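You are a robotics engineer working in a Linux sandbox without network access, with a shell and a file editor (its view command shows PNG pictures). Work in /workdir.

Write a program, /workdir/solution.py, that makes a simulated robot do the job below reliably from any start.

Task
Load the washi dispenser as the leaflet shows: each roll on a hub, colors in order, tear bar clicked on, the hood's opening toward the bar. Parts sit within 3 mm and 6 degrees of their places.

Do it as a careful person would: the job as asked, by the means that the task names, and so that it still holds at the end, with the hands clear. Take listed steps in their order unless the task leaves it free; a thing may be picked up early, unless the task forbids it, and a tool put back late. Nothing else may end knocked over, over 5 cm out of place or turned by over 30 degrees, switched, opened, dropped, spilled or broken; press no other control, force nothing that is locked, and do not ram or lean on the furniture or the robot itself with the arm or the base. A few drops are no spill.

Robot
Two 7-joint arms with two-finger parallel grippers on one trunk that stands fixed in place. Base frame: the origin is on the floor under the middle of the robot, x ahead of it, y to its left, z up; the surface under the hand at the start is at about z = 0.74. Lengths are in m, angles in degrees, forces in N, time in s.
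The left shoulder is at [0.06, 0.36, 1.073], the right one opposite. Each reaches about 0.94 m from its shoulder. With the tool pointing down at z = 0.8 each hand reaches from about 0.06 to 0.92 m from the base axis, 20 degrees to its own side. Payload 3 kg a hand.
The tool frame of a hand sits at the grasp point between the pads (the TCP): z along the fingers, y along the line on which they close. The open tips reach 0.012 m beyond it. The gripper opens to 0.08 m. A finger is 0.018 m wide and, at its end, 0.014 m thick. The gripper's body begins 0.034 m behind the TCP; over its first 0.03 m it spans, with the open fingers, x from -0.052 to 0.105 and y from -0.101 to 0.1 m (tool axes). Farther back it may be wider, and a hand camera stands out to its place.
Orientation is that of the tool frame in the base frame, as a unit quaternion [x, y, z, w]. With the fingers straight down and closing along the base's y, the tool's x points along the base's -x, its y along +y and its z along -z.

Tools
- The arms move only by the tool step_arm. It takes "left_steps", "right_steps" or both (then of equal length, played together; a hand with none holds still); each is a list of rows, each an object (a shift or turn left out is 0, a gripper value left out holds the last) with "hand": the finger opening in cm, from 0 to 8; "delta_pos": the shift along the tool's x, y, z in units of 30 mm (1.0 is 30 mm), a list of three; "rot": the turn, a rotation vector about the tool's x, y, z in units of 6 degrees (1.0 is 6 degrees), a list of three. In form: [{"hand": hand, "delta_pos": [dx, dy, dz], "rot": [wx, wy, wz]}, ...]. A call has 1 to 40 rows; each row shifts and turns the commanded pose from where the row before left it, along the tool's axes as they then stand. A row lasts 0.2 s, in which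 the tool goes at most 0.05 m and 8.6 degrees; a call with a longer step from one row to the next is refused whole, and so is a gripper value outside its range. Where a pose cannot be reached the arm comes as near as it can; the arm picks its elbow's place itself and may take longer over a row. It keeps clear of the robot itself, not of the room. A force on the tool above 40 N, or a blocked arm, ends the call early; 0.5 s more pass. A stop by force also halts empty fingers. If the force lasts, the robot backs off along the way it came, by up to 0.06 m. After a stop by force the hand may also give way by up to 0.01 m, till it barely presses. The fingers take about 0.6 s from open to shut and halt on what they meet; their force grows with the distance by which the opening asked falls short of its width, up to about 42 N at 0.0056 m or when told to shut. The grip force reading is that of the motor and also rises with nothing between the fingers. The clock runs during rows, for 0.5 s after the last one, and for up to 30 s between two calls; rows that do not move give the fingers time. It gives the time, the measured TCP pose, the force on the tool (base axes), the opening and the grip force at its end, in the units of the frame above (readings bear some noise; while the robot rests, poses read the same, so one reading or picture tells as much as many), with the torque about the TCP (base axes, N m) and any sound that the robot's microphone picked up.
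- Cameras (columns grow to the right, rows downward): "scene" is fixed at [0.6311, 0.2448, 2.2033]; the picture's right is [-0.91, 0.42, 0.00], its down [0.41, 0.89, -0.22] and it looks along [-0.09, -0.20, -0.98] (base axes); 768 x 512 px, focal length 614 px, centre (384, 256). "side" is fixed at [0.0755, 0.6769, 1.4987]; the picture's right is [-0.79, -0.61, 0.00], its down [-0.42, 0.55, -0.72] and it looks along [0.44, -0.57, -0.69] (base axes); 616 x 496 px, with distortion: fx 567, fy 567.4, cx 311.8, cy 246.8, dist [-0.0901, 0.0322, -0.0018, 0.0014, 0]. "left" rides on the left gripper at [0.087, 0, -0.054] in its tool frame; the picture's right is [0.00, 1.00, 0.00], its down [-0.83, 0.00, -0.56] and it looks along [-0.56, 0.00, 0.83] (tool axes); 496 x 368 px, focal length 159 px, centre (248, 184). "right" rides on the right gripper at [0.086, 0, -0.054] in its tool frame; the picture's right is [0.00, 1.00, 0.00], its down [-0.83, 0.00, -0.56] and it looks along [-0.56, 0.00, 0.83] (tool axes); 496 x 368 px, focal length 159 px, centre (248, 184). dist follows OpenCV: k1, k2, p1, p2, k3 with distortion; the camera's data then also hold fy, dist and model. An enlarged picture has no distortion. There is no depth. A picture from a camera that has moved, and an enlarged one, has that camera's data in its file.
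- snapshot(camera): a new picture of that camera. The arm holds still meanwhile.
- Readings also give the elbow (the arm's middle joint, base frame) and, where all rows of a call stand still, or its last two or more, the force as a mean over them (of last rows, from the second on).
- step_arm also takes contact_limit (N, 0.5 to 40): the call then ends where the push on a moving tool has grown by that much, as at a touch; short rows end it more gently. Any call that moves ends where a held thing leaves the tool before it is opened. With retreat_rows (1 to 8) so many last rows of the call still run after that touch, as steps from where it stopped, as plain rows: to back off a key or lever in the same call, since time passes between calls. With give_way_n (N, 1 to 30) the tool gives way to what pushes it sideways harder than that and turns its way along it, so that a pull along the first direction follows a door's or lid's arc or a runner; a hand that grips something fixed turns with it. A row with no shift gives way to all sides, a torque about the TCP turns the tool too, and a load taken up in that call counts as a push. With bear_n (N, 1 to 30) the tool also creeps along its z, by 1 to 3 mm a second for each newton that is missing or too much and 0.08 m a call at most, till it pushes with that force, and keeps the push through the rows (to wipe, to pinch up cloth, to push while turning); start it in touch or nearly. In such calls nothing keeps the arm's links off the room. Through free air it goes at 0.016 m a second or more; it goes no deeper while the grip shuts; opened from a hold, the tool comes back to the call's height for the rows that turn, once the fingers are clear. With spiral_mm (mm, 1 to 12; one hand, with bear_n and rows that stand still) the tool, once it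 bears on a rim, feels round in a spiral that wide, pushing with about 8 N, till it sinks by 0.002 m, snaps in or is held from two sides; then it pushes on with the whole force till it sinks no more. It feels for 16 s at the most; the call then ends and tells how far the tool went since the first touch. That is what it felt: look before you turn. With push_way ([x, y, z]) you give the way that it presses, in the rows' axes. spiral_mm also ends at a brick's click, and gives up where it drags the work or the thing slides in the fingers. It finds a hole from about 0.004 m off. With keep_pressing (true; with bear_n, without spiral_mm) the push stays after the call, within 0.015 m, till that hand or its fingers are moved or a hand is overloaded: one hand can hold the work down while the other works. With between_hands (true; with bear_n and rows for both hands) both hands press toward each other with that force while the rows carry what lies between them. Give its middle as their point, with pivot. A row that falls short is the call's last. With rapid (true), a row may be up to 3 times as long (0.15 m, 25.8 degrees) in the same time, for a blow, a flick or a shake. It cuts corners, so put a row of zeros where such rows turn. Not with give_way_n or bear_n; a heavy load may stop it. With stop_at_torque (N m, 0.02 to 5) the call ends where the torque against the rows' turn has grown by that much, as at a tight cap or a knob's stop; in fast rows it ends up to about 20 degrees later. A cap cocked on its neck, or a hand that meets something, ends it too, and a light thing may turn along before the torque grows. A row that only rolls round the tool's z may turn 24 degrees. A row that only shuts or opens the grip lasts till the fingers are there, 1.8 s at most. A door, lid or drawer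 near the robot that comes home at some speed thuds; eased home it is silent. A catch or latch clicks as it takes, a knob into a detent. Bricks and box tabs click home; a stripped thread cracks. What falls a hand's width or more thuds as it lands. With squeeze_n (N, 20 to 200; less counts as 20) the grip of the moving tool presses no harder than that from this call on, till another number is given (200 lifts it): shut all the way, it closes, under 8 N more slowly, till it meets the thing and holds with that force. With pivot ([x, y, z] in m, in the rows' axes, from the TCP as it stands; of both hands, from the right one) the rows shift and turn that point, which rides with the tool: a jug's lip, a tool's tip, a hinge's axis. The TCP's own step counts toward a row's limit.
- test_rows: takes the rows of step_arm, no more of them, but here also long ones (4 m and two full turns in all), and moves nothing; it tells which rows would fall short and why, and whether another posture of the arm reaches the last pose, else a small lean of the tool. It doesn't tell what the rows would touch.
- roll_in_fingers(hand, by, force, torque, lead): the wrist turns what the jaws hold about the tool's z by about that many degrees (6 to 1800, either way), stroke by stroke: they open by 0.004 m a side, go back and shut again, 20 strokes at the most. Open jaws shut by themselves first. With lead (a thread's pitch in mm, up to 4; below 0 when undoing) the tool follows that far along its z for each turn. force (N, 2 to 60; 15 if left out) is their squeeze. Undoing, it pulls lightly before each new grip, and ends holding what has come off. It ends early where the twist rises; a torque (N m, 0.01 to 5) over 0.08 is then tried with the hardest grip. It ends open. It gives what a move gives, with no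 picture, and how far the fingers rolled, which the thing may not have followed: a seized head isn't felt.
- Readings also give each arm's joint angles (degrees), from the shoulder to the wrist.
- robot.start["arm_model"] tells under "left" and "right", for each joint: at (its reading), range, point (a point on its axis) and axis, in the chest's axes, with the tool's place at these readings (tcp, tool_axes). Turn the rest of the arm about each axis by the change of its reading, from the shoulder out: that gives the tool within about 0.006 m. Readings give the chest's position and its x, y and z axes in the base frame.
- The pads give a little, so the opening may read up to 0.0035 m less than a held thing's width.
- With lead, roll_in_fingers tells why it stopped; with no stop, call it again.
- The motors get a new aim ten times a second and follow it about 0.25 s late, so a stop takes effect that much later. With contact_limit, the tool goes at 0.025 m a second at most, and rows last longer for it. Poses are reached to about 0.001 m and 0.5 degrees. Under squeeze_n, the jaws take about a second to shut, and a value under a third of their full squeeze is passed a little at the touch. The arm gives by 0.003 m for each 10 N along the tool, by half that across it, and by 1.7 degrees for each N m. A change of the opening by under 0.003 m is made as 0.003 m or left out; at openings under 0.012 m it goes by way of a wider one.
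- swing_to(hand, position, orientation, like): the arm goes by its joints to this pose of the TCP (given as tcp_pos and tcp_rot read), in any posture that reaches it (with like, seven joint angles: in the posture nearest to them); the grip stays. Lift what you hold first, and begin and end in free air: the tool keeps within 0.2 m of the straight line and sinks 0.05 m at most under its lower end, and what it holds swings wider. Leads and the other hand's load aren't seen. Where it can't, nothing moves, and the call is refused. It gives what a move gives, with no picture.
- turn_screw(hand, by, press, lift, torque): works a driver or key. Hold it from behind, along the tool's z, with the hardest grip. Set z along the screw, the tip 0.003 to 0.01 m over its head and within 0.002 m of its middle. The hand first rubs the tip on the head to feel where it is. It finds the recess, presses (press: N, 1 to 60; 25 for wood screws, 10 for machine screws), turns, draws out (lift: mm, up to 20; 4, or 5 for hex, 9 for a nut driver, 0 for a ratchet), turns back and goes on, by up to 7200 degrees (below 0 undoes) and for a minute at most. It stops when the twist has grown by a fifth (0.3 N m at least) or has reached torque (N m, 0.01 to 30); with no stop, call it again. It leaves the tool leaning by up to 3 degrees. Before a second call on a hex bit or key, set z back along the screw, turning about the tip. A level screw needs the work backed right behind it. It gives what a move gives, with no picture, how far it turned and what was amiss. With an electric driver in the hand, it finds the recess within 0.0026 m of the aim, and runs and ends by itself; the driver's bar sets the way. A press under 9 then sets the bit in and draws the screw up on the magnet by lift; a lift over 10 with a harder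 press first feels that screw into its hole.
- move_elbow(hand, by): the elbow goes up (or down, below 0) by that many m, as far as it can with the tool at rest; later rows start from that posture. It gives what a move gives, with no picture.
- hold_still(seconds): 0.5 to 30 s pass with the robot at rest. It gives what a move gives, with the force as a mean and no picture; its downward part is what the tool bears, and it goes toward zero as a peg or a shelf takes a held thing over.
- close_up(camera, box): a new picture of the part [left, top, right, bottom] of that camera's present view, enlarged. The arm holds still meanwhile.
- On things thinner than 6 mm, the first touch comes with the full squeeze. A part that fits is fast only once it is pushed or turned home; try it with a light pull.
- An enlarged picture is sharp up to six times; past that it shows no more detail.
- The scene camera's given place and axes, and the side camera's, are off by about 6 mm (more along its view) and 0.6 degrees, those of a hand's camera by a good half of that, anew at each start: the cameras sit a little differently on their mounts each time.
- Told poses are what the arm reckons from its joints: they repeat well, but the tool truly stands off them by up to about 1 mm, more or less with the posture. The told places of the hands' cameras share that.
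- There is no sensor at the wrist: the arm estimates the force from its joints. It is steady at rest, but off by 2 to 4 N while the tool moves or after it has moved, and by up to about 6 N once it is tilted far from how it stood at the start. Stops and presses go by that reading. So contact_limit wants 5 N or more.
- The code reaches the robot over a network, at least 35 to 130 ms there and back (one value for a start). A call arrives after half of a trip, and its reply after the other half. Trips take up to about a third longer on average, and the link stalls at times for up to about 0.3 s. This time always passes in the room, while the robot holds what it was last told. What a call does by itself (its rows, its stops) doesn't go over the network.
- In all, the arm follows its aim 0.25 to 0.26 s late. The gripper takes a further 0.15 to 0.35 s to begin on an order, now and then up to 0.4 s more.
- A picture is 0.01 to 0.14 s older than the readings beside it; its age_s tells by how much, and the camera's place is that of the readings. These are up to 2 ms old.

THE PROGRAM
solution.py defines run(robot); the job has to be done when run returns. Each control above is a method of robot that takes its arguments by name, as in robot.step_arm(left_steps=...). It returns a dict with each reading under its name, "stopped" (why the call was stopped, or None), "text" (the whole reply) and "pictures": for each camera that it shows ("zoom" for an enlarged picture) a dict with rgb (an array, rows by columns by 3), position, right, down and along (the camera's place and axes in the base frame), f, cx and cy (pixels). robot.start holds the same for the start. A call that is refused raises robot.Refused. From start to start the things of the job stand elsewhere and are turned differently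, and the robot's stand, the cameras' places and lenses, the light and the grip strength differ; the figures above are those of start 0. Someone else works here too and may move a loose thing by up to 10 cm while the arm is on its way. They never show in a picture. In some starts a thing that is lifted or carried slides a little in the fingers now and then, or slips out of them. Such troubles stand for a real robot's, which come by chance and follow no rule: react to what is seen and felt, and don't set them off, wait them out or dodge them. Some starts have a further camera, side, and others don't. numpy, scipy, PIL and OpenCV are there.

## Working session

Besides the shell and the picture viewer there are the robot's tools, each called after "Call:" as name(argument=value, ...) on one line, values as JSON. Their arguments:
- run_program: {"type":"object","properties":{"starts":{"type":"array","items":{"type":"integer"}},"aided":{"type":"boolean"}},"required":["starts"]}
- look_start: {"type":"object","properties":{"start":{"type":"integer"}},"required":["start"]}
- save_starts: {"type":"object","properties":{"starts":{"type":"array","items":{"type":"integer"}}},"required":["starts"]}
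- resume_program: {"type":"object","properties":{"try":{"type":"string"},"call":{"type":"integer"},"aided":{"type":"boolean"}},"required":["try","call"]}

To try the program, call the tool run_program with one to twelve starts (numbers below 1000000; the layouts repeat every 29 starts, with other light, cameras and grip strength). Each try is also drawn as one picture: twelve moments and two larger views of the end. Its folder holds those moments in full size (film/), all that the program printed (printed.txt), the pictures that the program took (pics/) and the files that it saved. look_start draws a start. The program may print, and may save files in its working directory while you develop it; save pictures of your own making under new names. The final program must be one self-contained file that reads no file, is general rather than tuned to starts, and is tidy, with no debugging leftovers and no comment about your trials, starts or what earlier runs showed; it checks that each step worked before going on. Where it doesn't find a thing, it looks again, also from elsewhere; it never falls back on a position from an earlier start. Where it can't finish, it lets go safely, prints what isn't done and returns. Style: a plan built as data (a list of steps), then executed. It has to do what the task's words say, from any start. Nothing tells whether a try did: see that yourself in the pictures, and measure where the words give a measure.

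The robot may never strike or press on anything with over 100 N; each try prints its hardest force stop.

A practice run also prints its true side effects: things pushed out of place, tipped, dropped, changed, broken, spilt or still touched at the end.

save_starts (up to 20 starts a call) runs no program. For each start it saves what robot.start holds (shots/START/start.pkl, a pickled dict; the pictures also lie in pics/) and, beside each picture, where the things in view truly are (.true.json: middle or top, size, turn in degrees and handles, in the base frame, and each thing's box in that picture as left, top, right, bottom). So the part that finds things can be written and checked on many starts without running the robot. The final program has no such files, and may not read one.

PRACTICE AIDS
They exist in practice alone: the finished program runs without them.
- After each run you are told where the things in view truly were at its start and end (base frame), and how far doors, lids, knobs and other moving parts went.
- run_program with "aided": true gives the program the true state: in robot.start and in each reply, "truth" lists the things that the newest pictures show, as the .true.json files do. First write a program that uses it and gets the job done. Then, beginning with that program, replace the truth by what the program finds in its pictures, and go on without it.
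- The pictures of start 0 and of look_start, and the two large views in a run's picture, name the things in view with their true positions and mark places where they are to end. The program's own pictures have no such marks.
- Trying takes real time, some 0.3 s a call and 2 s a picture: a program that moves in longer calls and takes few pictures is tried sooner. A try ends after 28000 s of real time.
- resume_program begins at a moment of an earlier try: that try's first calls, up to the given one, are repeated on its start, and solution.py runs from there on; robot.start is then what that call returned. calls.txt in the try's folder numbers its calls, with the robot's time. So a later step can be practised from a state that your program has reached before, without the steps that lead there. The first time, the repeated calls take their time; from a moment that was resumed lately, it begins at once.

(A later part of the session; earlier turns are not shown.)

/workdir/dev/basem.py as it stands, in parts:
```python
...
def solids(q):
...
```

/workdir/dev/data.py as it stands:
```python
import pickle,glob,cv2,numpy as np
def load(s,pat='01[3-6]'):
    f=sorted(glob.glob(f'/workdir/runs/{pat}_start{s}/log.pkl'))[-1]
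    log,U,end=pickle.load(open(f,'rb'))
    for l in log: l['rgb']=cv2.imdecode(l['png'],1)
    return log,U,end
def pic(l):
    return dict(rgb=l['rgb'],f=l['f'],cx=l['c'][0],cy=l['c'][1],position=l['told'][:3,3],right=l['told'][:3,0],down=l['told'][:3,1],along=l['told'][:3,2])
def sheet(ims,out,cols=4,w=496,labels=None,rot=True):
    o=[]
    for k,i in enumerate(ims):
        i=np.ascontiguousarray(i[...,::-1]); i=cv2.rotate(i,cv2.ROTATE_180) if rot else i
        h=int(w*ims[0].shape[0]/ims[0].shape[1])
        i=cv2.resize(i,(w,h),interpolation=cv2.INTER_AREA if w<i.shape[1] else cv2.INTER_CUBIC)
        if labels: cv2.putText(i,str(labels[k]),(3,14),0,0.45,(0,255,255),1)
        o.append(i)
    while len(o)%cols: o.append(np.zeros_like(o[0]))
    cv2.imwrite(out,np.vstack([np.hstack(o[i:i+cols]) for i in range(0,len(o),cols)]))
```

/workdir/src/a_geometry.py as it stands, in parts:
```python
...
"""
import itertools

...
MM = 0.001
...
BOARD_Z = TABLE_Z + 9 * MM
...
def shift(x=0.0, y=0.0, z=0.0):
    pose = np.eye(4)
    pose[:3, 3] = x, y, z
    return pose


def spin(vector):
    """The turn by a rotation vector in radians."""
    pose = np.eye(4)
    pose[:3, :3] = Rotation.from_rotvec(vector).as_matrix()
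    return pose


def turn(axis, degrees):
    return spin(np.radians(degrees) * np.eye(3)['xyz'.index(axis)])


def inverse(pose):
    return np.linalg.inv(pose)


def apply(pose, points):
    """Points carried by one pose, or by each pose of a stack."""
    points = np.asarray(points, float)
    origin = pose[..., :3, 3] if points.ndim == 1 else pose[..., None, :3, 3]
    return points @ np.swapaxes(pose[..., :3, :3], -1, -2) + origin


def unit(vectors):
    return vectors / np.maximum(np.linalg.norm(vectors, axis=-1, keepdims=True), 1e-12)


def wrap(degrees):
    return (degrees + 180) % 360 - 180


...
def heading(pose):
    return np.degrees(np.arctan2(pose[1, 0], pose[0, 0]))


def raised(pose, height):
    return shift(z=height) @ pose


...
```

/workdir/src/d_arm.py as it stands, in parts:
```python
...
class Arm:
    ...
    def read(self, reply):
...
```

View /tmp/s.png

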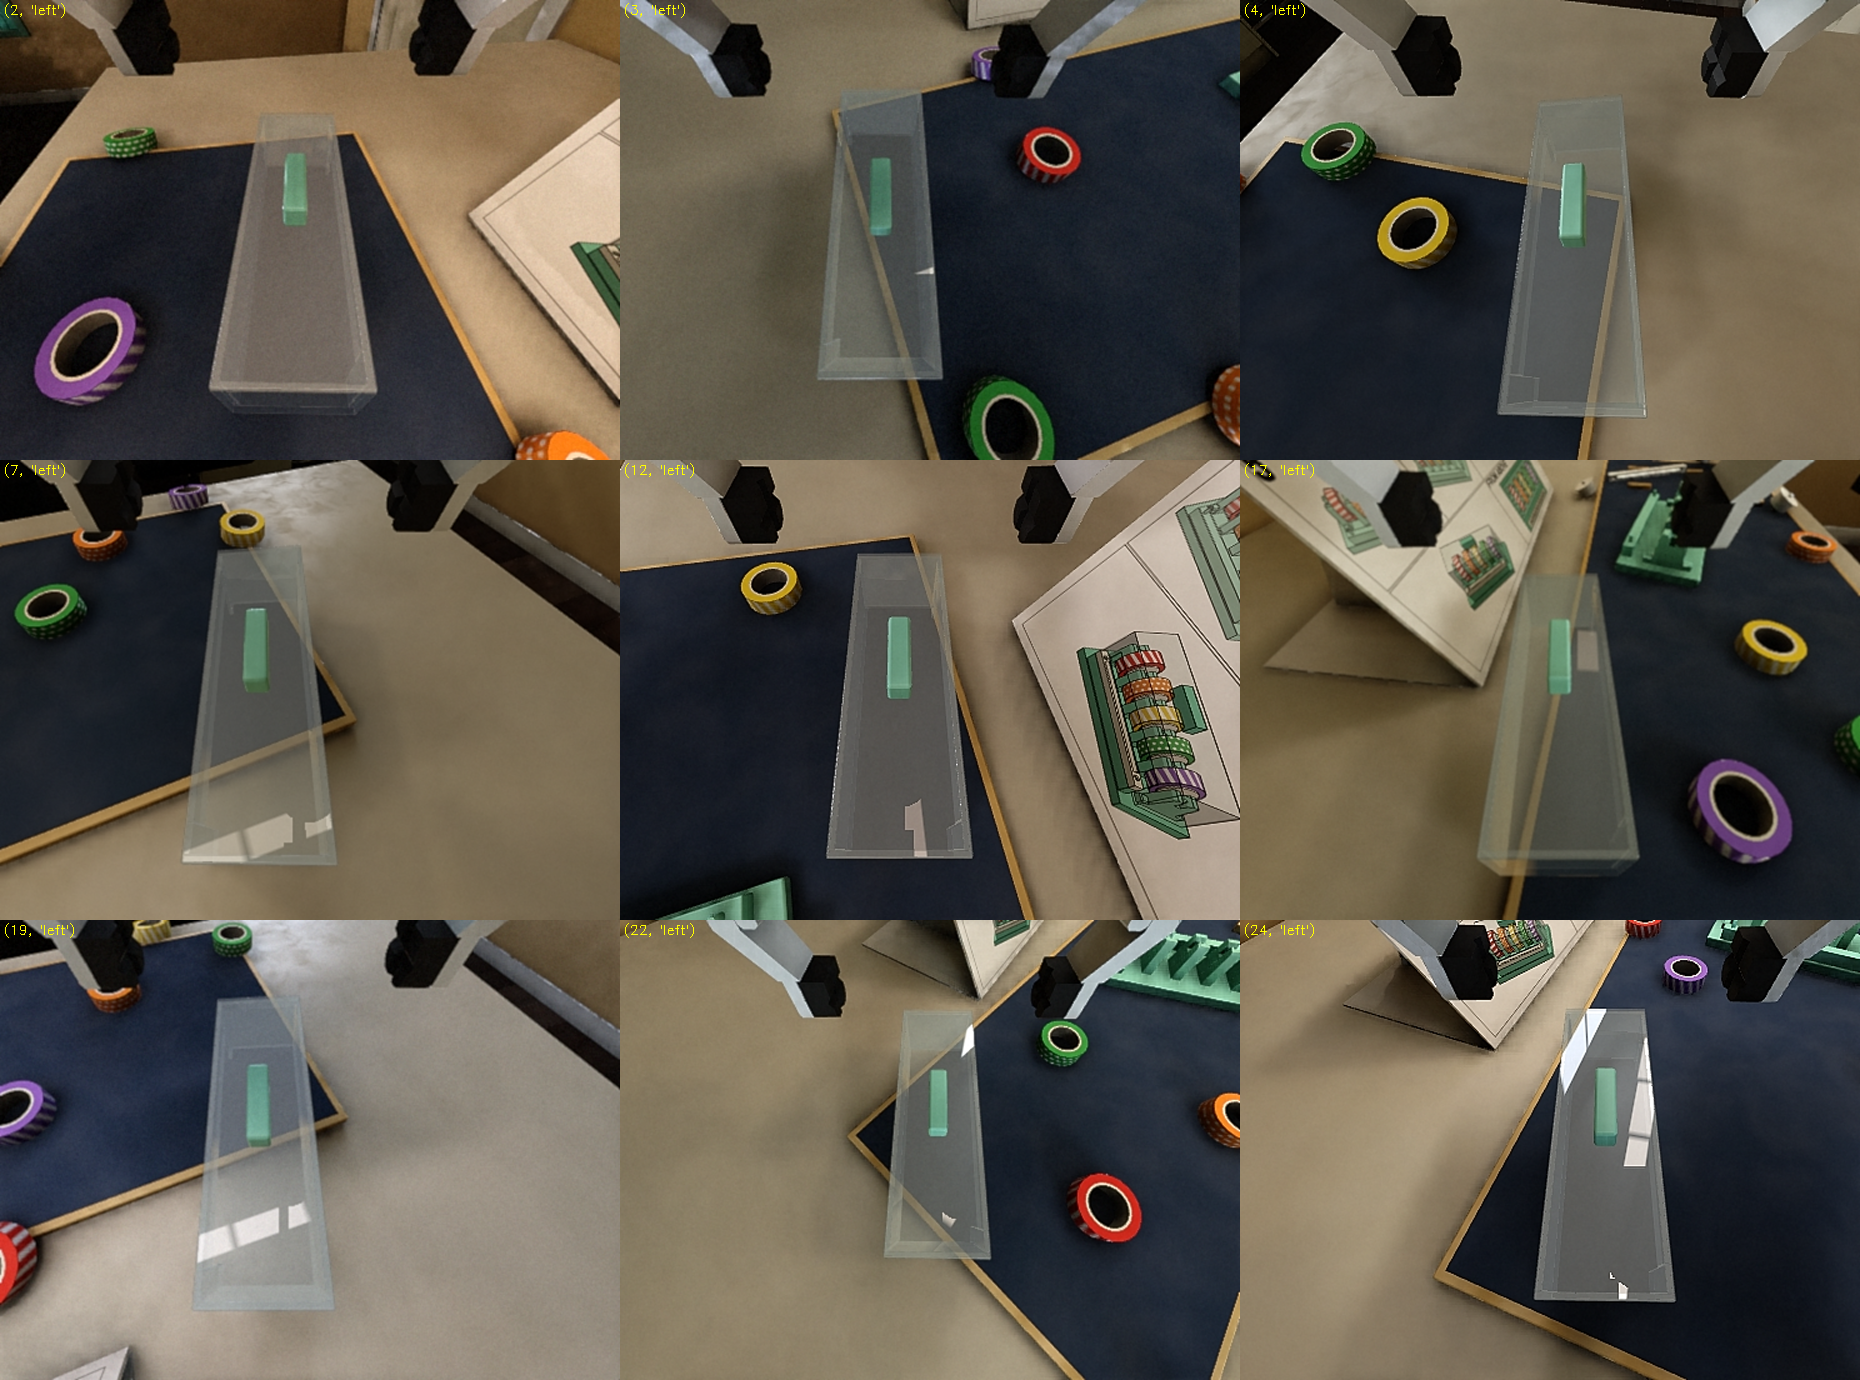

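```bash
cd /workdir && cat > src/b_shapes.py <<'E'


# ---------------------------------------------------------------- shapes

def box(xs, ys, zs):
    return np.array(list(itertools.product(xs, ys, zs)), float)


def both(value):
    return -value, value


def ring(radius, z, x=0.0, y=0.0, sides=40):
    a = np.linspace(0, 2 * np.pi, sides + 1)
    return np.column_stack([x + radius * np.cos(a), y + radius * np.sin(a), np.full_like(a, z)])


def lathe(*profile, **place):
    """Corners of a turned solid, from (radius, z) pairs."""
    return np.vstack([ring(radius, z, **place)[1:] for radius, z in profile])


def frame(xs, ys, z):
    return box(xs, ys, [z])[[0, 1, 3, 2, 0]]


class Solids:
    """A union of convex solids, kept as the planes of their faces."""

    def __init__(self, solids):
        faces = [np.unique(ConvexHull(corners * MM).equations.round(6), axis=0) for corners in solids]
        self.starts = np.cumsum([0] + [len(planes) for planes in faces[:-1]])
        self.normals, self.offsets = np.vstack(faces)[:, :3], np.vstack(faces)[:, 3]
        self.corners = np.vstack(solids) * MM

    def distance(self, points):
        """A lower bound of each point's distance; below zero inside."""
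        return np.maximum.reduceat(points @ self.normals.T + self.offsets, self.starts, axis=-1).min(axis=-1)

    def hide(self, points, eye):
        """Tells which points a solid hides from the eye."""
        at_point = points @ self.normals.T + self.offsets + 0.15 * MM
        at_eye = self.normals @ eye + self.offsets + 0.15 * MM
        rate = at_eye - at_point
        crossing = -at_point / np.where(rate == 0, 1e-12, rate)
        enters = np.maximum.reduceat(np.where(rate < 0, crossing, 0), self.starts, axis=-1)
        leaves = np.minimum.reduceat(np.where(rate >= 0, crossing, 2), self.starts, axis=-1)
        return ((enters < leaves) & (leaves < 1)).any(axis=-1)


def edges_of(corners):
    """The edges of a convex solid: both ends and the normals of the two faces that meet there."""
    hull = ConvexHull(corners)
    for i, (triangle, neighbours) in enumerate(zip(hull.simplices, hull.neighbors)):
        for k, j in enumerate(neighbours):
            first, second = hull.equations[i, :3], hull.equations[j, :3]
            if j > i and first @ second < 0.9999:
                yield (*corners[np.delete(triangle, k)], first, second)


class Shape:
    """What a thing looks like (points along its edges) and the room it takes (its bulk)."""

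    def __init__(self, solids, marks=(), bulk=None, step=2.5):
        self.solids = Solids(solids)
        self.bulk = Solids(bulk or solids)
        self.corners = self.bulk.corners
        self.middle = (self.corners.min(axis=0) + self.corners.max(axis=0)) / 2
        self.radius = np.linalg.norm(self.corners - self.middle, axis=1).max()
        edges = [edge for corners in solids for edge in edges_of(corners)]
        edges += [(a, b, np.zeros(3), np.zeros(3)) for line in marks for a, b in zip(line, line[1:])]
        samples, due = [], 0.0
        for a, b, first, second in edges:
            due += np.linalg.norm(np.subtract(b, a)) / step
            count, due = int(due), due % 1
            samples += [[np.add(a, np.subtract(b, a) * (i + 0.5) / count) * MM,
                         unit(np.subtract(b, a, dtype=float)), first, second] for i in range(count)]
        samples = np.array(samples)
        points, _, first, second = np.swapaxes(samples, 0, 1)
        inside = [self.solids.distance(points + 0.1 * MM * way) < -0.01 * MM
                  for way in (first + second, first - second, second - first)]
        seam = ~inside[0] & (inside[1] | inside[2]) & (np.sum(first * second, axis=1) < 0.5)
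        self.points, self.tangents, self.first, self.second = np.swapaxes(samples[~seam], 0, 1)
        self.sharp = np.sum(self.first * self.second, axis=1) < 0.8

    def outline(self, eye):
        """The edge points that can be seen from a place in the shape's own frame."""
        facing = [np.sum((eye - self.points) * normals, axis=1) >= 0 for normals in (self.first, self.second)]
        index = np.flatnonzero(np.where(self.sharp, facing[0] | facing[1], facing[0] != facing[1]))
        return index[~self.solids.hide(self.points[index], eye)]


BAY_PITCH, AXLE_Y, AXLE_Z, BAY_COUNT = 32, 8, 39.6, 5
PEG_X, RAIL_Y, RAIL_Z, PLATE_Z = 71.1, -36.4, 25.8, 11.7


def base_shape():
    """Origin under the plate's middle, x along the row of bays, the tear bar's rail toward -y."""
    plate, rail = box(both(95.5), both(44.3), (0, PLATE_Z)), box(both(80.6), (-42.2, -30.7), (PLATE_Z, RAIL_Z))
    horn = [(3.46, PLATE_Z), (17.8, PLATE_Z), (13.0, 44.8), (10.9, 48.8), (5.9, 48.8), (3.46, 44.8)]
    slot = np.add(AXLE_Y, both(3.46))
    posts = []
    for x in (np.arange(BAY_COUNT + 1) - BAY_COUNT / 2) * BAY_PITCH:
        xs = np.add(x, both(5.25))
        posts += [np.vstack([box(xs, [AXLE_Y + side * y], [z]) for y, z in horn]) for side in both(1)]
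        posts += [box(xs, slot, (PLATE_Z, 36.7)), box(np.add(x, both(0.95)), slot, (36.7, 45.8))]
    lugs = [box((side * 78.4, side * 85.5), np.add(AXLE_Y, both(25.7)), (PLATE_Z, 19)) for side in both(1)]
    pegs = [lathe((2.5, RAIL_Z), (2.5, 32), (1.4, 34), x=x, y=RAIL_Y, sides=12) for x in both(PEG_X)]
    return Shape([plate, rail] + posts + lugs + pegs, bulk=[plate, rail, np.vstack(posts)] + pegs, step=3.0)


def hub_solids(lift=0.0):
    """Origin in the hub's middle, z along its axle toward the flange."""
    profiles = [[(17.25, 8.5), (17.25, 10)], [(12.7, -8.3), (14.35, -7), (14.35, 8.5)],
                [(4.5, -10), (4.5, -8.3)], [(2.1, -14.5), (2.95, -13.7), (2.95, 13.7), (2.1, 14.5)]]
    return [lathe(*profile) + [0, 0, lift] for profile in profiles]


def roll_shape(hub_lift=None):
    """A roll about its middle, bare or with a hub whose middle lies that far above its own."""
    tape = lathe((22.85, -8), (22.85, 8))
    bulk = [lathe((23.5, -8), (23.5, 8), sides=12)]
    marks = [ring(radius, z) for radius in (14.7, 16.0) for z in both(8)]
    if hub_lift is None:
        return Shape([tape], marks, bulk, step=1.5)
    return Shape([tape] + hub_solids(hub_lift), marks, bulk + [HUB_BULK + [0, 0, hub_lift]], step=1.5)


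def bar_shape():
    """Origin under the bar's middle, x along it."""
    body = box(both(82), both(6), (0, 9))
    ridge = np.vstack([box(both(66), both(2.8), [9]), box(both(66), [0], [12.6])])
    return Shape([body, ridge], [ring(2.9, z, x, sides=16) for x in both(PEG_X) for z in (0, 9)], step=2.0)


HOOD_X, HOOD_Y, HOOD_Z, HOOD_TOP = 90.4, 29.7, 59.5, 73.0


def hood_shape():
    """Origin under the hood's middle, x along it, the opening toward -y. Only its handle is opaque."""
    x, y, z = HOOD_X, HOOD_Y, HOOD_Z
    handle = box(both(20.5), both(6), (z, HOOD_TOP))
    hem = [(77.5, -y, 0), (x, -y, 0), (x, y, 0), (-x, y, 0), (-x, -y, 0), (-77.5, -y, 0),
           (-77.5, -y, 36), (77.5, -y, 36), (77.5, -y, 0)]
    corners = [box([a], [b], (0, z)) for a in both(x) for b in both(y)]
    return Shape([handle], [frame(both(x), both(y), z), hem] + corners,
                 [handle, box(both(x), both(y), (0, z))], step=3.0)


def board_shape():
    """Origin in the middle of the board's top, x toward the robot's right, with its nests and rests."""
    slab = box(both(380), both(150), (-9, 0))
    nests = [box(np.add(x, both(15)), np.add(y, both(15)), (0, 9))
             for x, y in ((165, -93), (241, -95), (317, -96), (204, -24), (280, -25))]
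    rests = [box(np.add(x, both(4.5)), np.add(80, both(20.5)), (0, 8)) for x in (203, 293)]
    return Shape([slab] + nests + rests, [frame(both(375), both(145), 0)], step=8.0)


def leaflet_shape():
    """Origin in the middle of the sheet's foot, x to the right, y up the sheet, z toward the reader."""
    sheet = box(both(210), (0, 297), (-1, 0))
    marks = [frame(both(200), (8, 269), 0), frame(both(200), (94.5, 181.5), 0)[1:], box([0], (8, 269), [0]),
             frame((26.5, 174), (11.5, 79.5), 0)] + [box([x], (94.5, 269), [0]) for x in both(100)]
    stand = np.vstack([sheet, box(both(210), [100], [-175])])
    return Shape([sheet], marks, [stand], step=6.0)


@functools.lru_cache(maxsize=None)
def hand_solids(opening_mm):
    """The gripper in its tool frame: fingers, palm, cable box, camera and wrist."""
    inner = opening_mm / 2
    sections = ((9, 14, 12), (9, 14.5, -5), (10.5, 25, -21), (10.5, 26, -34))
    fingers = [np.vstack([box(both(x), (side * inner, side * (inner + y)), [z]) for x, y, z in pair])
               for side in both(1) for pair in (sections[:2], sections[1:])]
    camera = np.vstack([box([x], both(23), [z]) for x, z in ((95, -47), (108, -68), (80, -95), (20, -100), (20, -75))])
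    return fingers + [box(both(23), both(103), (-34, -100)), box((-52, -20), both(16), (-45, -80)),
                      camera, lathe((46, -105), (55, -230), sides=12)]


@functools.lru_cache(maxsize=None)
def hand_shape(opening_mm):
    return Shape(hand_solids(opening_mm), step=8.0)


HUB_BULK = lathe((2.1, -14.5), (14.35, -7), (17.25, 8.5), (17.25, 10), (2.1, 14.5), sides=12)
HUB = Shape(hub_solids(), bulk=[HUB_BULK], step=1.5)
ROLL, ROLL_ON_HUB, ROLL_WITH_HUB_UP = roll_shape(), roll_shape(-0.5), roll_shape(6.5)
BASE, BAR, HOOD, BOARD, LEAFLET = base_shape(), bar_shape(), hood_shape(), board_shape(), leaflet_shape()
E
sed -i 's/^import itertools/import functools\nimport itertools/' src/a_geometry.py
cat > src/c_vision.py <<'E'


# ---------------------------------------------------------------- pictures

DIRECTIONS = 8


def gradients(image, blur):
    smooth = cv2.GaussianBlur(np.float32(image), (0, 0), blur)
    return [cv2.Sobel(smooth, cv2.CV_32F, 1 - axis, axis, scale=1 / 8) for axis in (0, 1)]


def noise_floor(gx, gy):
    """The gradient at which an edge begins to stand out of the grain."""
    return max(2.5 * np.median(np.sqrt(np.sum(gx * gx + gy * gy, axis=-1))), 1.5)


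def sample(image, pixels):
    x, y = np.float32(pixels[..., 0] - 0.5), np.float32(pixels[..., 1] - 0.5)
    return cv2.remap(image, x, y, cv2.INTER_LINEAR, borderMode=cv2.BORDER_REPLICATE)


class View:
    """A picture with the pose of its camera and the things known to stand in its way."""

    def __init__(self, picture, correction, blockers=()):
        self.rgb = np.float32(picture['rgb'][..., :3])
        self.size = np.array(self.rgb.shape[1::-1], float)
        self.focal, self.centre = picture['f'], np.array([picture['cx'], picture['cy']])
        self.told = shift(*picture['position'])
        axes = np.transpose([picture['right'], picture['down'], picture['along']])
        self.told[:3, :3] = Rotation.from_matrix(axes).as_matrix()
        self.pose = self.told @ correction
        self.blockers = list(blockers)
        self.gx, self.gy = gradients(self.rgb, 0.8)
        self.floor = noise_floor(self.gx, self.gy)

    @property
    def eye(self):
        return self.pose[:3, 3]

    def project(self, points):
        local = apply(inverse(self.pose), points)
        return self.centre + self.focal * local[..., :2] / np.maximum(local[..., 2:], 1e-3)

    def sees(self, points, others=()):
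        pixels = self.project(points)
        seen = np.all((pixels > 3) & (pixels < self.size - 3), axis=-1)
        for shape, pose in self.blockers + list(others):
            back = inverse(pose)
            seen &= ~shape.solids.hide(apply(back, points), apply(back, self.eye))
        return seen

    def colours(self, points):
        return sample(self.rgb, self.project(points)[None])[0]

    def edges_near(self, points, tangents, reach):
        """For points of a model: the nearest like edge in the picture, its normal and its strength."""
        pixels = self.project(points)
        along = unit(self.project(points + 1e-4 * tangents) - pixels)
        normals = along @ [[0, 1], [-1, 0]]
        spread = np.clip(reach * self.focal / np.linalg.norm(points - self.eye, axis=1), 1.5, 16)[:, None]
        widest = int(1.5 * spread.max()) + 1
        steps = np.arange(-widest, widest + 1)
        probes = pixels[:, None] + steps[:, None] * normals[:, None]
        gx, gy = sample(self.gx, probes), sample(self.gy, probes)
        across, aslant = (np.linalg.norm(gx * way[:, :1, None] + gy * way[:, 1:, None], axis=-1)
                          for way in (normals, along))
        before, here, after = across[:, :-2], across[:, 1:-1], across[:, 2:]
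        strength = here ** 2 / (here ** 2 + 6 * aslant[:, 1:-1] ** 2 + self.floor ** 2)
        strength *= (here >= before) & (here > after)
        offsets = steps[1:-1] + 0.5 * (before - after) / np.minimum(before - 2 * here + after, -1e-6)
        best = np.argmax(strength * here ** 0.25 * np.exp(-0.5 * (offsets / spread) ** 2), axis=1)
        rows = np.arange(len(points))
        return pixels + np.clip(offsets[rows, best], -widest, widest)[:, None] * normals, normals, strength[rows, best]

    def misfit(self, points, found, normals):
        """How far the points lie off their edges, in pixels, and how that grows with a shift of each."""
        local = apply(inverse(self.pose), points)
        depth = np.maximum(local[:, 2:], 1e-3)
        slope = np.column_stack([normals, -np.sum(normals * local[:, :2] / depth, axis=1)]) * self.focal / depth
        return np.sum((self.project(points) - found) * normals, axis=1), slope @ self.pose[:3, :3].T


class Chart:
    """A square of a picture as if seen from straight above, true for things at its centre's height."""

    def __init__(self, view, centre, half, cell):
        self.view, self.centre, self.cell = view, np.array(centre, float), cell
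        self.count = int(half / cell)
        size = 2 * self.count + 1
        fine = (np.stack(np.meshgrid(*[np.arange(2 * size)] * 2), axis=-1) - 0.5) / 2
        self.rgb = cv2.resize(sample(view.rgb, view.project(self.places(fine))), (size, size),
                              interpolation=cv2.INTER_AREA)
        self.points = self.places(np.stack(np.meshgrid(*[np.arange(size)] * 2), axis=-1))
        pixels = view.project(self.points)
        self.shown = np.all((pixels > 2) & (pixels < view.size - 2), axis=-1)

    def places(self, cells):
        flat = (np.asarray(cells) - self.count) * self.cell
        return self.centre + np.concatenate([flat, 0 * flat[..., :1]], axis=-1)

    def cells(self, points):
        eye = self.view.eye
        stretch = (self.centre[2] - eye[2]) / np.minimum(points[..., 2:] - eye[2], -1e-3)
        return (eye + (points - eye) * stretch - self.centre)[..., :2] / self.cell + self.count

    def edge_maps(self):
        """For each direction, how near and how clear an edge of that direction is."""
        gx, gy = gradients(self.rgb, 0.6)
        floor = noise_floor(gx[self.shown], gy[self.shown])
        maps = []
        for a in np.arange(DIRECTIONS) * np.pi / DIRECTIONS:
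            along, across = (np.sum((gx * np.cos(b) + gy * np.sin(b)) ** 2, axis=-1) for b in (a, a + np.pi / 2))
            strength = np.float32(across / (across + 6 * along + 4 * floor ** 2) * self.shown)
            maps.append(cv2.GaussianBlur(strength, (0, 0), 0.8))
        return np.array(maps)


def visible(shape, pose, view, others=(), limit=None):
    index = shape.outline(apply(inverse(pose), view.eye))
    if limit and len(index) > limit:
        index = index[np.linspace(0, len(index) - 1, limit).astype(int)]
    return index[view.sees(apply(pose, shape.points[index]), others)]


def slide(shape, view, guesses, reach, count):
    """Slides each guessed pose over its level, by up to the reach; gives the best matches."""
    cell = max(np.clip(shape.radius / 50, 1 * MM, 5 * MM), reach / 70)
    middles = apply(guesses, shape.middle)
    centre = middles.mean(axis=0)
    chart = Chart(view, centre, reach + 1.4 * shape.radius + np.abs(middles - centre).max() + 5 * cell, cell)
    span = int(reach / cell)
    windows = np.lib.stride_tricks.sliding_window_view(chart.edge_maps(), (2 * span + 1,) * 2, axis=(1, 2))
    matches = []
    for pose in guesses:
        index = shape.outline(apply(inverse(pose), view.eye))
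        index = index[np.linspace(0, len(index) - 1, min(len(index), 200)).astype(int)]
        points = apply(pose, shape.points[index])
        cells = chart.cells(points)
        way = chart.cells(points + 1e-4 * shape.tangents[index] @ pose[:3, :3].T) - cells
        direction = np.round(np.arctan2(way[:, 1], way[:, 0]) / np.pi * DIRECTIONS).astype(int) % DIRECTIONS
        x, y = np.clip(np.round(cells).astype(int) - span, 0, windows.shape[1] - 1).T
        votes = windows[direction, y, x].mean(axis=0)
        row, column = np.unravel_index(np.argmax(votes), votes.shape)
        matches.append((votes[row, column], shift((column - span) * cell, (row - span) * cell) @ pose))
    return [pose for _, pose in sorted(matches, key=lambda match: -match[0])[:count]]


def moved(pose, change):
    """The pose shifted, and turned about its own origin, by six numbers in base axes."""
    result = spin(change[3:]) @ pose
    result[:3, 3] = pose[:3, 3] + change[:3]
    return result


def change_between(pose, goal):
    turned = Rotation.from_matrix(goal[:3, :3] @ pose[:3, :3].T).as_rotvec()
    return np.concatenate([goal[:3, 3] - pose[:3, 3], turned])


def stiffness(millimetres, degrees, axes=np.eye(4)):
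    """The weight of a belief about a pose, from how far it may be off along and about the given axes."""
    spread = np.concatenate([np.broadcast_to(millimetres, 3) * MM, np.radians(np.broadcast_to(degrees, 3))])
    turned = np.kron(np.eye(2), axes[:3, :3])
    return turned @ np.diag(spread ** -2.0) @ turned.T


FLAT = stiffness((50, 50, 0.3), (0.1, 0.1, 20))
LOOSE = stiffness((30, 30, 4), 10)
PIXEL_NOISE = 2.5


def edge_equations(shape, pose, view, reach, others=()):
    """Weighted misfits of the shape's edges in a view, their slopes, the points, and how well each fits."""
    index = visible(shape, pose, view, others, 700)
    points = apply(pose, shape.points[index])
    if len(index) < 10:
        return np.zeros(0), np.zeros((0, 3)), np.zeros((0, 3)), np.zeros(0)
    found, normals, strength = view.edges_near(points, shape.tangents[index] @ pose[:3, :3].T, reach)
    misfit, slope = view.misfit(points, found, normals)
    allowed = np.maximum(0.5 * reach * np.linalg.norm(slope, axis=1), 0.7)
    agreement = strength / (1 + (misfit / allowed) ** 2) ** 2
    weight = np.sqrt(agreement) / PIXEL_NOISE
    return misfit * weight, slope * weight[:, None], points, agreement


def refine(shape, views, pose, belief=LOOSE, others=(), reach=3 * MM):
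    """Fits a pose to the edges in the views; gives it with the share of its edges that were found."""
    start = pose
    for width in np.concatenate([np.geomspace(reach, 0.8 * MM, 7), [0.8 * MM] * 3]):
        normal, pull, agreement = belief.copy(), belief @ change_between(pose, start), []
        for view in views:
            misfit, slope, points, agrees = edge_equations(shape, pose, view, width, others)
            jacobian = np.hstack([slope, np.cross(points - pose[:3, 3], slope)])
            normal += jacobian.T @ jacobian
            pull -= jacobian.T @ misfit
            agreement.extend(agrees)
        pose = moved(pose, 1.3 * np.linalg.solve(normal, pull))
    return pose, np.sum(agreement) / max(len(agreement), 60)


def locate(shape, view, guesses, reach, belief=LOOSE, others=(), tries=4):
    """The best pose of a shape near the guessed ones, and the share of its edges that were found."""
    first_reach = max(2.5 * MM, shape.radius / 30)
    fits = [refine(shape, [view], pose, belief, others, first_reach)
            for pose in slide(shape, view, np.array(guesses), reach, tries)]
    return max(fits, key=lambda fit: fit[1])


def calibrate(shape, pose, views_by_camera):
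    """Finds how each camera sits on its mount from views of one thing that lies flat."""
    count = len(views_by_camera)
    start, corrections = pose, np.zeros((count, 6))
    mount_belief = stiffness(3, 0.4)
    for width in np.concatenate([np.geomspace(1.5 * MM, 0.8 * MM, 3), [0.8 * MM] * 2]):
        normal = scipy.linalg.block_diag(FLAT, *[mount_belief] * count)
        pull = normal @ np.concatenate([change_between(pose, start), -corrections.ravel()])
        for camera, views in enumerate(views_by_camera):
            for view, seen in views:
                pass
    return pose, corrections
E
cat > dev/lib.py <<'E'
import sys,time; sys.path.insert(0,'/workdir/dev')
import glob
_src=''.join(open(f).read() for f in sorted(glob.glob('/workdir/src/[a-z]_*.py')))
open('/workdir/dev/_all.py','w').write(_src)
from _all import *
import data
np.set_printoptions(precision=4,suppress=True,linewidth=200)
def mkview(l,corr=np.eye(4)):
    return View(data.pic(l),corr,[(hand_shape(int(round(l['opening']*1000))),l['tool'])])
def overlay(view,items,scale=1.0):
    im=cv2.resize(np.uint8(view.rgb),None,fx=scale,fy=scale,interpolation=cv2.INTER_CUBIC)
    for shape,pose in items:
        idx=visible(shape,pose,view)
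        for u in view.project(apply(pose,shape.points[idx])):
            cv2.circle(im,(int((u[0]*scale-.5)*16),int((u[1]*scale-.5)*16)),12,(255,0,255),-1,cv2.LINE_AA,4)
    return im
STARTS=(2,3,4,7,9,12,15,17,19,21,22,23,24,27)
E
cat > /tmp/a.py <<'E'
import sys; sys.path.insert(0,'/workdir/dev')
import time; t=time.time()
from lib import *
print('import',time.time()-t,[len(s.points) for s in (HUB,ROLL,ROLL_ON_HUB,BASE,BAR,HOOD,BOARD,LEAFLET,hand_shape(80))])
ims=[];lab=[]
for s in STARTS:
    log,U,end=data.load(s)
    for l in log:
        if l['tag'][:2]==('zoom','base'):
            v=mkview(l); c=l['tag'][2]; t=time.time()
            g=[shift(c[0]+0.008,c[1]-0.005,BOARD_Z)@turn('z',a) for a in range(0,360,5)]
            p,sc=locate(BASE,v,g,0.025,stiffness((50,50,4),(1,1,20)))
            u=[u for u in U if 'base' in u['name']][0]
            print(s,round(sc,2),(p[:3,3]-[c[0],c[1],BOARD_Z])*1000,round(wrap(heading(p)-u['yaw']),1),round(time.time()-t,2),round(v.floor,1))
            ims.append(overlay(v,[(BASE,p)]));lab.append(s)
data.sheet(ims[:8],'/tmp/s.png',4,496,lab)
E
python /tmp/a.py
```

```text
import 0.6202220916748047 [1745, 874, 2619, 2025, 618, 512, 1025, 1020, 664]
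2 0.51 [-4.2183 -1.1335  7.2302] 0.4 0.6 4.3
3 0.49 [ 1.5231 -3.0672  5.0657] -0.6 0.59 3.5
4 0.27 [-2.731   5.0345  7.7479] 0.5 0.59 3.7
7 0.46 [-2.1655  0.0898  5.4486] -0.1 0.62 3.0
9 0.5 [ 2.3258 -1.3583  3.3094] 0.0 0.58 2.9
12 0.46 [4.5722 0.7378 2.1828] 0.0 0.6 3.4
15 0.42 [-2.5432  0.044   9.3195] 0.4 0.59 3.3
17 0.55 [-2.1006 -2.9468  1.3029] 0.1 0.55 2.6
19 0.5 [ 0.2077 -0.1312  9.2518] -0.5 0.56 2.6
21 0.51 [-0.0829 -0.9871  4.5395] -0.3 0.55 3.6
22 0.49 [0.5279 0.568  6.6845] -0.7 0.58 3.2
23 0.49 [-4.5927 -1.446   4.3942] 0.2 0.57 4.5
24 0.38 [ 0.8119 -0.1991  6.9577] -0.2 0.55 4.8
27 0.45 [ 4.0109 -0.8221  3.8857] 0.5 0.59 2.7
```

```bash
cd /workdir && python - <<'E'
s=open('src/c_vision.py').read()
i=s.index('def calibrate(')
s=s[:i]+'''def calibrate(sightings):
    """How a camera sits on its mount, from (camera pose, seen pose) pairs of one thing lying on the board."""
    seen = sightings[0][1]
    flat = shift(*seen[:2, 3], BOARD_Z) @ turn('z', heading(seen))
    normal, pull = np.zeros((12, 12)), np.zeros(12)
    normal[:6, :6], normal[6:, 6:] = FLAT, stiffness(3, 0.4)
    for camera, seen in sightings:
        lever = np.cross(camera[:3, :3].T, seen[:3, 3] - camera[:3, 3]).T
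        jacobian = np.hstack([np.eye(6), -np.kron(np.eye(2), camera[:3, :3])])
        jacobian[:3, 9:] = -lever
        normal += jacobian.T @ stiffness(0.3, 0.15) @ jacobian
        pull += jacobian.T @ stiffness(0.3, 0.15) @ change_between(flat, seen)
    change = np.linalg.solve(normal, pull)
    return moved(np.eye(4), change[6:]), moved(flat, change[:6])
'''
open('src/c_vision.py','w').write(s)
E
cat > dev/cal.py <<'E'
import sys; sys.path.insert(0,'/workdir/dev')
from lib import *
import pickle
out={};ims=[]
for s in STARTS:
    log,U,end=data.load(s)
    u=[u for u in U if 'base' in u['name']][0]; c=u['centre']
    T=shift(c[0],c[1],BOARD_Z)@turn('z',u['yaw']); B=[]
    for side in ('left','right'):
        S=[];sc=[]
        for l in log:
            if l['tag'][0]=='cal' and l['side']==side:
                v=mkview(l)
                p,q=locate(BASE,v,[raised(T,z) for z in (-0.004,0,0.004,0.008)],0.012,stiffness(20,3),tries=2)
                S.append((v.pose,p));sc.append(round(q,2))
                if s in(4,19) and side=='left': ims.append(overlay(v,[(BASE,p)]))
        C,b=calibrate(S); out[s,side]=C; B.append(b)
        res=np.array([change_between(b,cam@C@inverse(cam)@p) for cam,p in S])
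        print(s,side,sc,(change_between(np.eye(4),C)*1000).round(2),'base',(change_between(T,b)*1000).round(1),'res',(res.std(0)*1000).round(2))
    out[s]=B
pickle.dump(out,open('/workdir/dev/cal.pkl','wb'))
data.sheet(ims[:8],'/tmp/s.png',4,496)
E
python dev/cal.py
```

```text
2 left [np.float64(0.49), np.float64(0.43), np.float64(0.42), np.float64(0.46)] [ 0.08 -0.15  9.09  3.42 -0.01  2.65] base [ 0.5  0.7  0.1 -0.2 -0.7  4. ] res [0.12 0.09 0.15 0.99 0.56 0.81]
2 right [np.float64(0.49), np.float64(0.54), np.float64(0.53), np.float64(0.49)] [-1.4   1.14  7.15 -2.58  1.13  2.76] base [ 0.2  0.4  0.1  0.3 -0.2  3.1] res [0.11 0.11 0.16 0.43 0.78 0.52]
3 left [np.float64(0.45), np.float64(0.46), np.float64(0.48), np.float64(0.47)] [-0.82  1.92  4.3   3.74 -4.28  1.46] base [  1.   -0.1   0.1  -2.9  -2.3 -10.1] res [0.07 0.29 0.22 4.3  2.21 1.79]
3 right [np.float64(0.49), np.float64(0.44), np.float64(0.4), np.float64(0.51)] [ 3.03 -1.17  2.35  2.91 -4.08 -0.91] base [  0.3   0.3   0.1  -0.9  -1.6 -10.5] res [0.17 0.15 0.3  0.72 0.87 0.46]
4 left [np.float64(0.54), np.float64(0.53), np.float64(0.52), np.float64(0.53)] [-1.09  2.91  4.2  -0.16  2.49 -2.95] base [-1.1 -0.8  0.1  0.5  1.4 -3.3] res [0.14 0.17 0.3  0.73 0.99 0.94]
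4 right [np.float64(0.49), np.float64(0.55), np.float64(0.5), np.float64(0.53)] [ 1.41 -1.64 13.48  3.13 -8.81 13.43] base [ -0.8   0.8   0.5  -0.   -4.2 -14.4] res [0.59 0.34 0.09 4.51 9.52 1.31]
7 left [np.float64(0.49), np.float64(0.43), np.float64(0.42), np.float64(0.48)] [2.06 0.93 5.56 3.01 1.46 1.7 ] base [ 0.3  1.   0.1  0.5 -0.5 -5.8] res [0.03 0.08 0.2  0.79 0.43 0.86]
7 right [np.float64(0.51), np.float64(0.53), np.float64(0.55), np.float64(0.53)] [ 3.44  2.61 -2.35 -1.01 -0.71 -3.21] base [-0.5  0.4 -0.1  0.5  0.8 -3. ] res [0.2  0.09 0.14 1.61 1.42 0.28]
9 left [np.float64(0.44), np.float64(0.49), np.float64(0.42), np.float64(0.48)] [ 1.8   0.03  2.06  4.78 -0.84 -2.24] base [-0.4 -0.8  0.  -1.  -1.3 12.2] res [0.06 0.06 0.25 1.18 0.91 0.26]
9 right [np.float64(0.46), np.float64(0.44), np.float64(0.43), np.float64(0.46)] [-1.41 -1.34  1.3   0.65 -1.01 -5.2 ] base [ 0.7 -0.8  0.2 -1.2 -1.   3.7] res [0.19 0.2  0.13 1.21 1.52 0.53]
12 left [np.float64(0.47), np.float64(0.47), np.float64(0.52), np.float64(0.6)] [-0.54 -3.49 -1.95  2.38  1.5   8.03] base [-0.2 -1.   0.2 -3.1 -1.5 -5.4] res [0.26 0.17 0.1  3.68 1.88 1.29]
12 right [np.float64(0.42), np.float64(0.38), np.float64(0.41), np.float64(0.45)] [-1.1   0.83  4.21 -0.5  -1.13 -3.49] base [-0.5 -0.6  0.1  0.1 -0.1 -0.8] res [0.2  0.11 0.16 1.41 1.59 0.2 ]
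15 left [np.float64(0.44), np.float64(0.43), np.float64(0.36), np.float64(0.47)] [ 1.   -1.33  8.97  2.72  0.22  1.57] base [ 0.3  0.5  0.1  0.9 -1.3  2.5] res [0.14 0.1  0.15 1.03 0.87 0.71]
15 right [np.float64(0.46), np.float64(0.5), np.float64(0.47), np.float64(0.48)] [-0.55 -1.06  2.1  -5.07 -4.68 -5.33] base [0.1 0.3 0.  0.4 0.6 8.3] res [0.11 0.09 0.11 0.97 0.34 0.85]
17 left [np.float64(0.46), np.float64(0.4), np.float64(0.39), np.float64(0.43)] [-1.24  1.21  5.92 -0.69 -2.98 -2.13] base [-0.4 -0.   0.2  0.4  2.2  0.9] res [0.22 0.16 0.1  2.06 3.72 0.44]
17 right [np.float64(0.54), np.float64(0.48), np.float64(0.48), np.float64(0.48)] [ 2.39  3.43  0.83 10.3  -0.77  2.58] base [-1.3  0.8  0.   0.6  3.5 -2.6] res [0.08 0.13 0.14 1.23 2.35 0.27]
19 left [np.float64(0.45)] [-0.04 -7.07  6.09  7.07  0.02  0.06] base [-10.    5.2   0.1  -0.   -0.    4.2] res [0. 0. 0. 0. 0. 0.]
19 right [np.float64(0.54), np.float64(0.54), np.float64(0.48), np.float64(0.53)] [-1.24 -2.02  7.68  2.21 -0.68 -0.66] base [ 0.4 -0.3  0.1 -0.2 -1.  -7.1] res [0.05 0.1  0.14 0.64 0.46 0.55]
21 left [np.float64(0.51), np.float64(0.46), np.float64(0.51), np.float64(0.52)] [ 1.67  0.38  2.54 -0.36  6.37 -1.73] base [ 0.7  0.3  0.2 -0.3 -0.1 -1.7] res [0.22 0.11 0.15 1.11 1.52 1.23]
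21 right [np.float64(0.49), np.float64(0.48), np.float64(0.51), np.float64(0.5)] [-2.96  0.15  6.19 -1.55 -6.26 -1.59] base [ 0.3 -0.2  0.2 -0.1  0.1 -9.2] res [0.16 0.12 0.29 1.5  0.31 0.87]
22 left [np.float64(0.55), np.float64(0.53), np.float64(0.46), np.float64(0.53)] [ 3.08  0.67  0.48  6.27  1.41 -3.22] base [ -0.2  -0.3   0.1  -0.1  -1.2 -11.9] res [0.08 0.06 0.2  0.2  0.41 0.49]
22 right [np.float64(0.53), np.float64(0.51), np.float64(0.45), np.float64(0.53)] [-2.9  -0.51  5.84  5.94 -0.32  2.56] base [  0.5  -0.8   0.1  -0.6  -2.  -13.3] res [0.05 0.07 0.23 0.8  0.64 1.06]
23 left [np.float64(0.46), np.float64(0.49), np.float64(0.47), np.float64(0.49)] [-1.35 -1.76  2.18 -0.08 -0.38 -1.71] base [-0.2 -0.4  0.1  0.3 -0.4  5.8] res [0.12 0.13 0.2  1.24 1.02 0.71]
23 right [np.float64(0.44), np.float64(0.46), np.float64(0.45), np.float64(0.46)] [-0.24  0.74  3.86 -3.89 -2.74  0.22] base [-0.3 -1.3 -0.1 -0.4  0.6  1. ] res [0.22 0.19 0.14 0.78 1.59 0.21]
24 left [np.float64(0.55), np.float64(0.46), np.float64(0.51), np.float64(0.57)] [ 2.99  0.39  1.18  3.19 -1.24 -8.1 ] base [ 0.3 -0.   0.1  1.  -2.   4.1] res [0.08 0.08 0.17 0.67 1.23 1.25]
24 right [np.float64(0.37), np.float64(0.36), np.float64(0.35), np.float64(0.35)] [-2.97 -0.69  5.76  6.62 10.09 -6.42] base [ 0.1  0.8 -0.  -0.8 -1.8  6.5] res [0.24 0.2  0.32 3.11 2.05 0.71]
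27 left [np.float64(0.5), np.float64(0.54), np.float64(0.49), np.float64(0.54)] [ 2.04 -2.23 -3.32  1.36 -0.32  1.42] base [ 0.  -0.1  0.1  0.5 -0.5  5.5] res [0.1  0.11 0.1  0.84 0.76 0.55]
27 right [np.float64(0.45), np.float64(0.54), np.float64(0.47), np.float64(0.55)] [-0.59 -5.53  2.01  2.9  -0.22 10.26] base [ 0.2  0.4  0.2  0.3 -2.7 -2.5] res [0.23 0.13 0.13 2.48 5.94 1.77]
```

View /tmp/s.png

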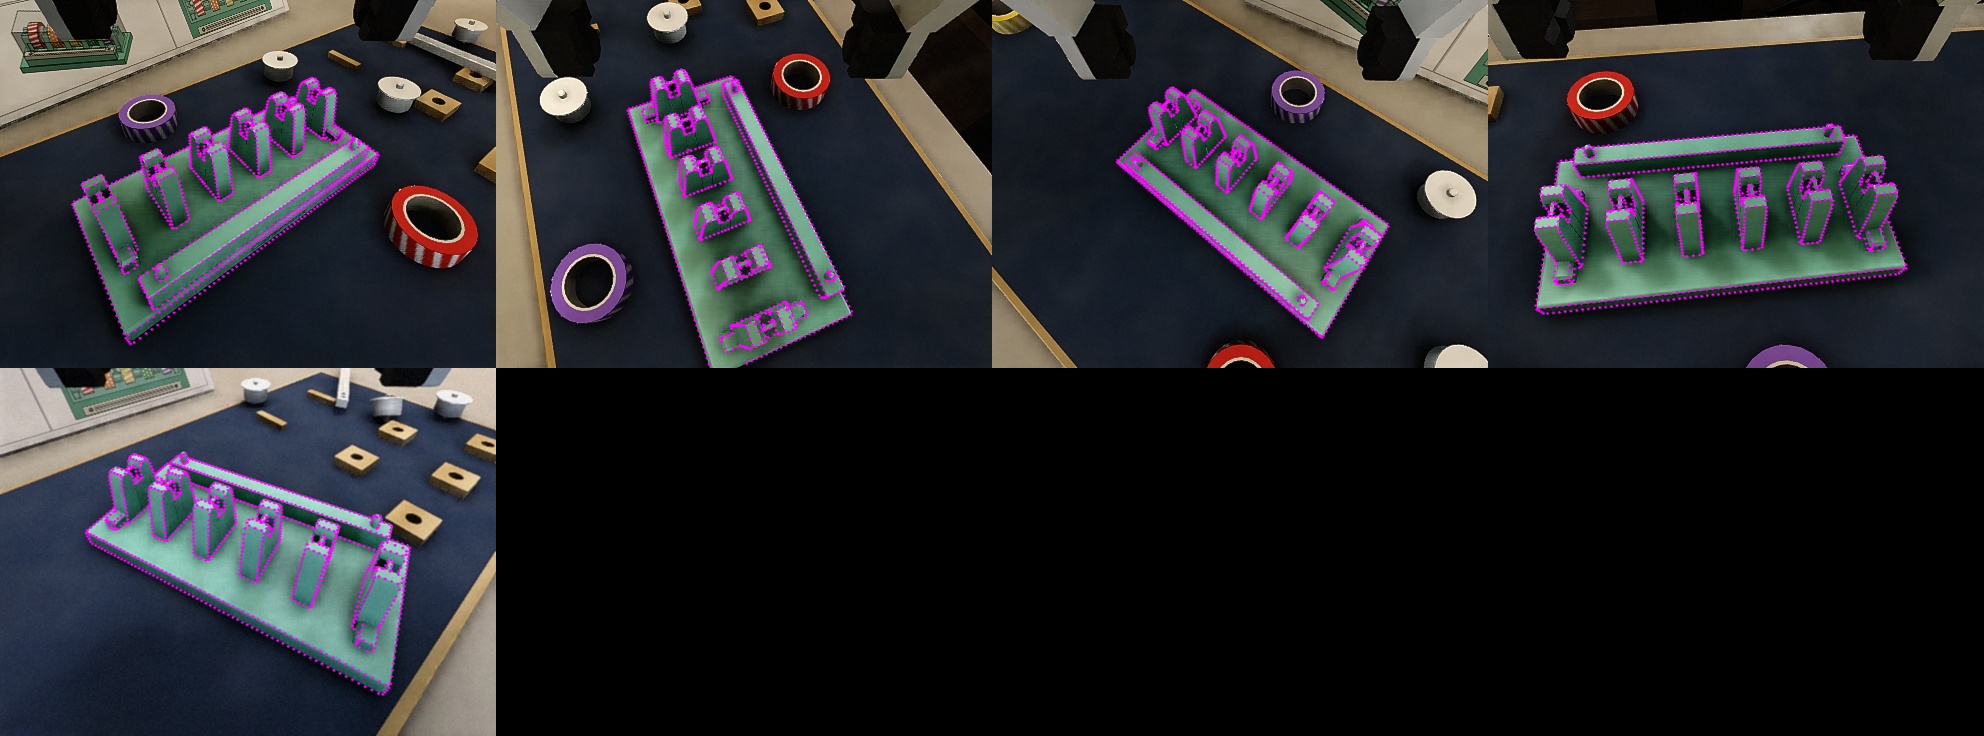

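```bash
cd /workdir && cat > /tmp/a.py <<'E'
import sys; sys.path.insert(0,'/workdir/dev')
from lib import *
import pickle
cal=pickle.load(open('dev/cal.pkl','rb'))
for s in STARTS:
    log,U,end=data.load(s)
    for l in log:
        if l['tag'][:2]==('zoom','base'):
            v=mkview(l,cal[s,l['side']]); b=cal[s][l['side']=='right']
            p,sc=locate(BASE,v,[raised(b,z) for z in(-0.004,0,0.004)],0.01,stiffness(50,0.2))
            d=np.linalg.norm(v.eye-b[:3,3]); dc=[np.linalg.norm(m['told'][:3,3]-b[:3,3]) for m in log if m['tag'][0]=='cal' and m['side']==l['side']]
            e=(p[:3,3]-b[:3,3])@unit(v.eye-b[:3,3])
            print(s,l['side'],round(sc,2),((p[:3,3]-b[:3,3])*1000).round(1),round(d,3),round(np.mean(dc),3),'scale',round(e/(d-np.mean(dc))*100,2))
E
python /tmp/a.py; python -c "
import pickle;print(pickle.load(open('dev/p3.pkl','rb')))"
```

```text
2 right 0.52 [ 0.9 -2.6  2.1] 0.388 0.231 scale 1.87
3 right 0.49 [ 0.4 -1.9  1.9] 0.373 0.231 scale 1.65
4 right 0.43 [ 2.3 -2.7  1.3] 0.397 0.231 scale 1.18
7 left 0.43 [-0.3  2.4  1.2] 0.389 0.231 scale 1.38
9 right 0.5 [-0.2 -3.1  1.2] 0.41 0.23 scale 1.45
12 left 0.44 [-0.9  2.7  1.6] 0.375 0.232 scale 1.74
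15 left 0.4 [-1.5  1.2  1.1] 0.38 0.231 scale 1.25
17 right 0.54 [-0.7 -1.9  1.4] 0.408 0.231 scale 1.25
19 right 0.51 [ 0.6 -1.6  1.7] 0.372 0.231 scale 1.5
21 left 0.51 [1.7 2.2 1.5] 0.397 0.231 scale 1.46
22 right 0.5 [ 0.4 -1.8  1.4] 0.386 0.231 scale 1.21
23 right 0.48 [-0.4 -1.6  1.8] 0.392 0.231 scale 1.48
24 right 0.36 [-0.9 -2.1  2.8] 0.369 0.231 scale 2.52
27 right 0.45 [ 0.3 -2.1  1.3] 0.408 0.231 scale 1.15
{'he': array([-0.00135257,  0.00293789,  0.00346651, -0.00148103,  0.00426954,
       -0.00452643]), 'b': array([ 0.56659385, -0.02178726,  0.75156692]), 'yaw': np.float64(-1.5726229374989862), 'plate': array([0.09546919, 0.04475288, 0.00952343, 0.04390648]), 'rail': array([ 0.08072331, -0.0417774 , -0.03031704,  0.02374135]), 'post': array([0.03208933, 0.0052513 , 0.00849412, 0.00346263, 0.01778346,
       0.01296697, 0.04277514, 0.00589726, 0.0108984 , 0.04675744,
       0.03465018, 0.00094516, 0.04374689]), 'lug': array([0.07836521, 0.08544851, 0.0256987 , 0.01698865]), 'peg': array([ 0.07109844, -0.03598375,  0.00247636,  0.03192353])}
```

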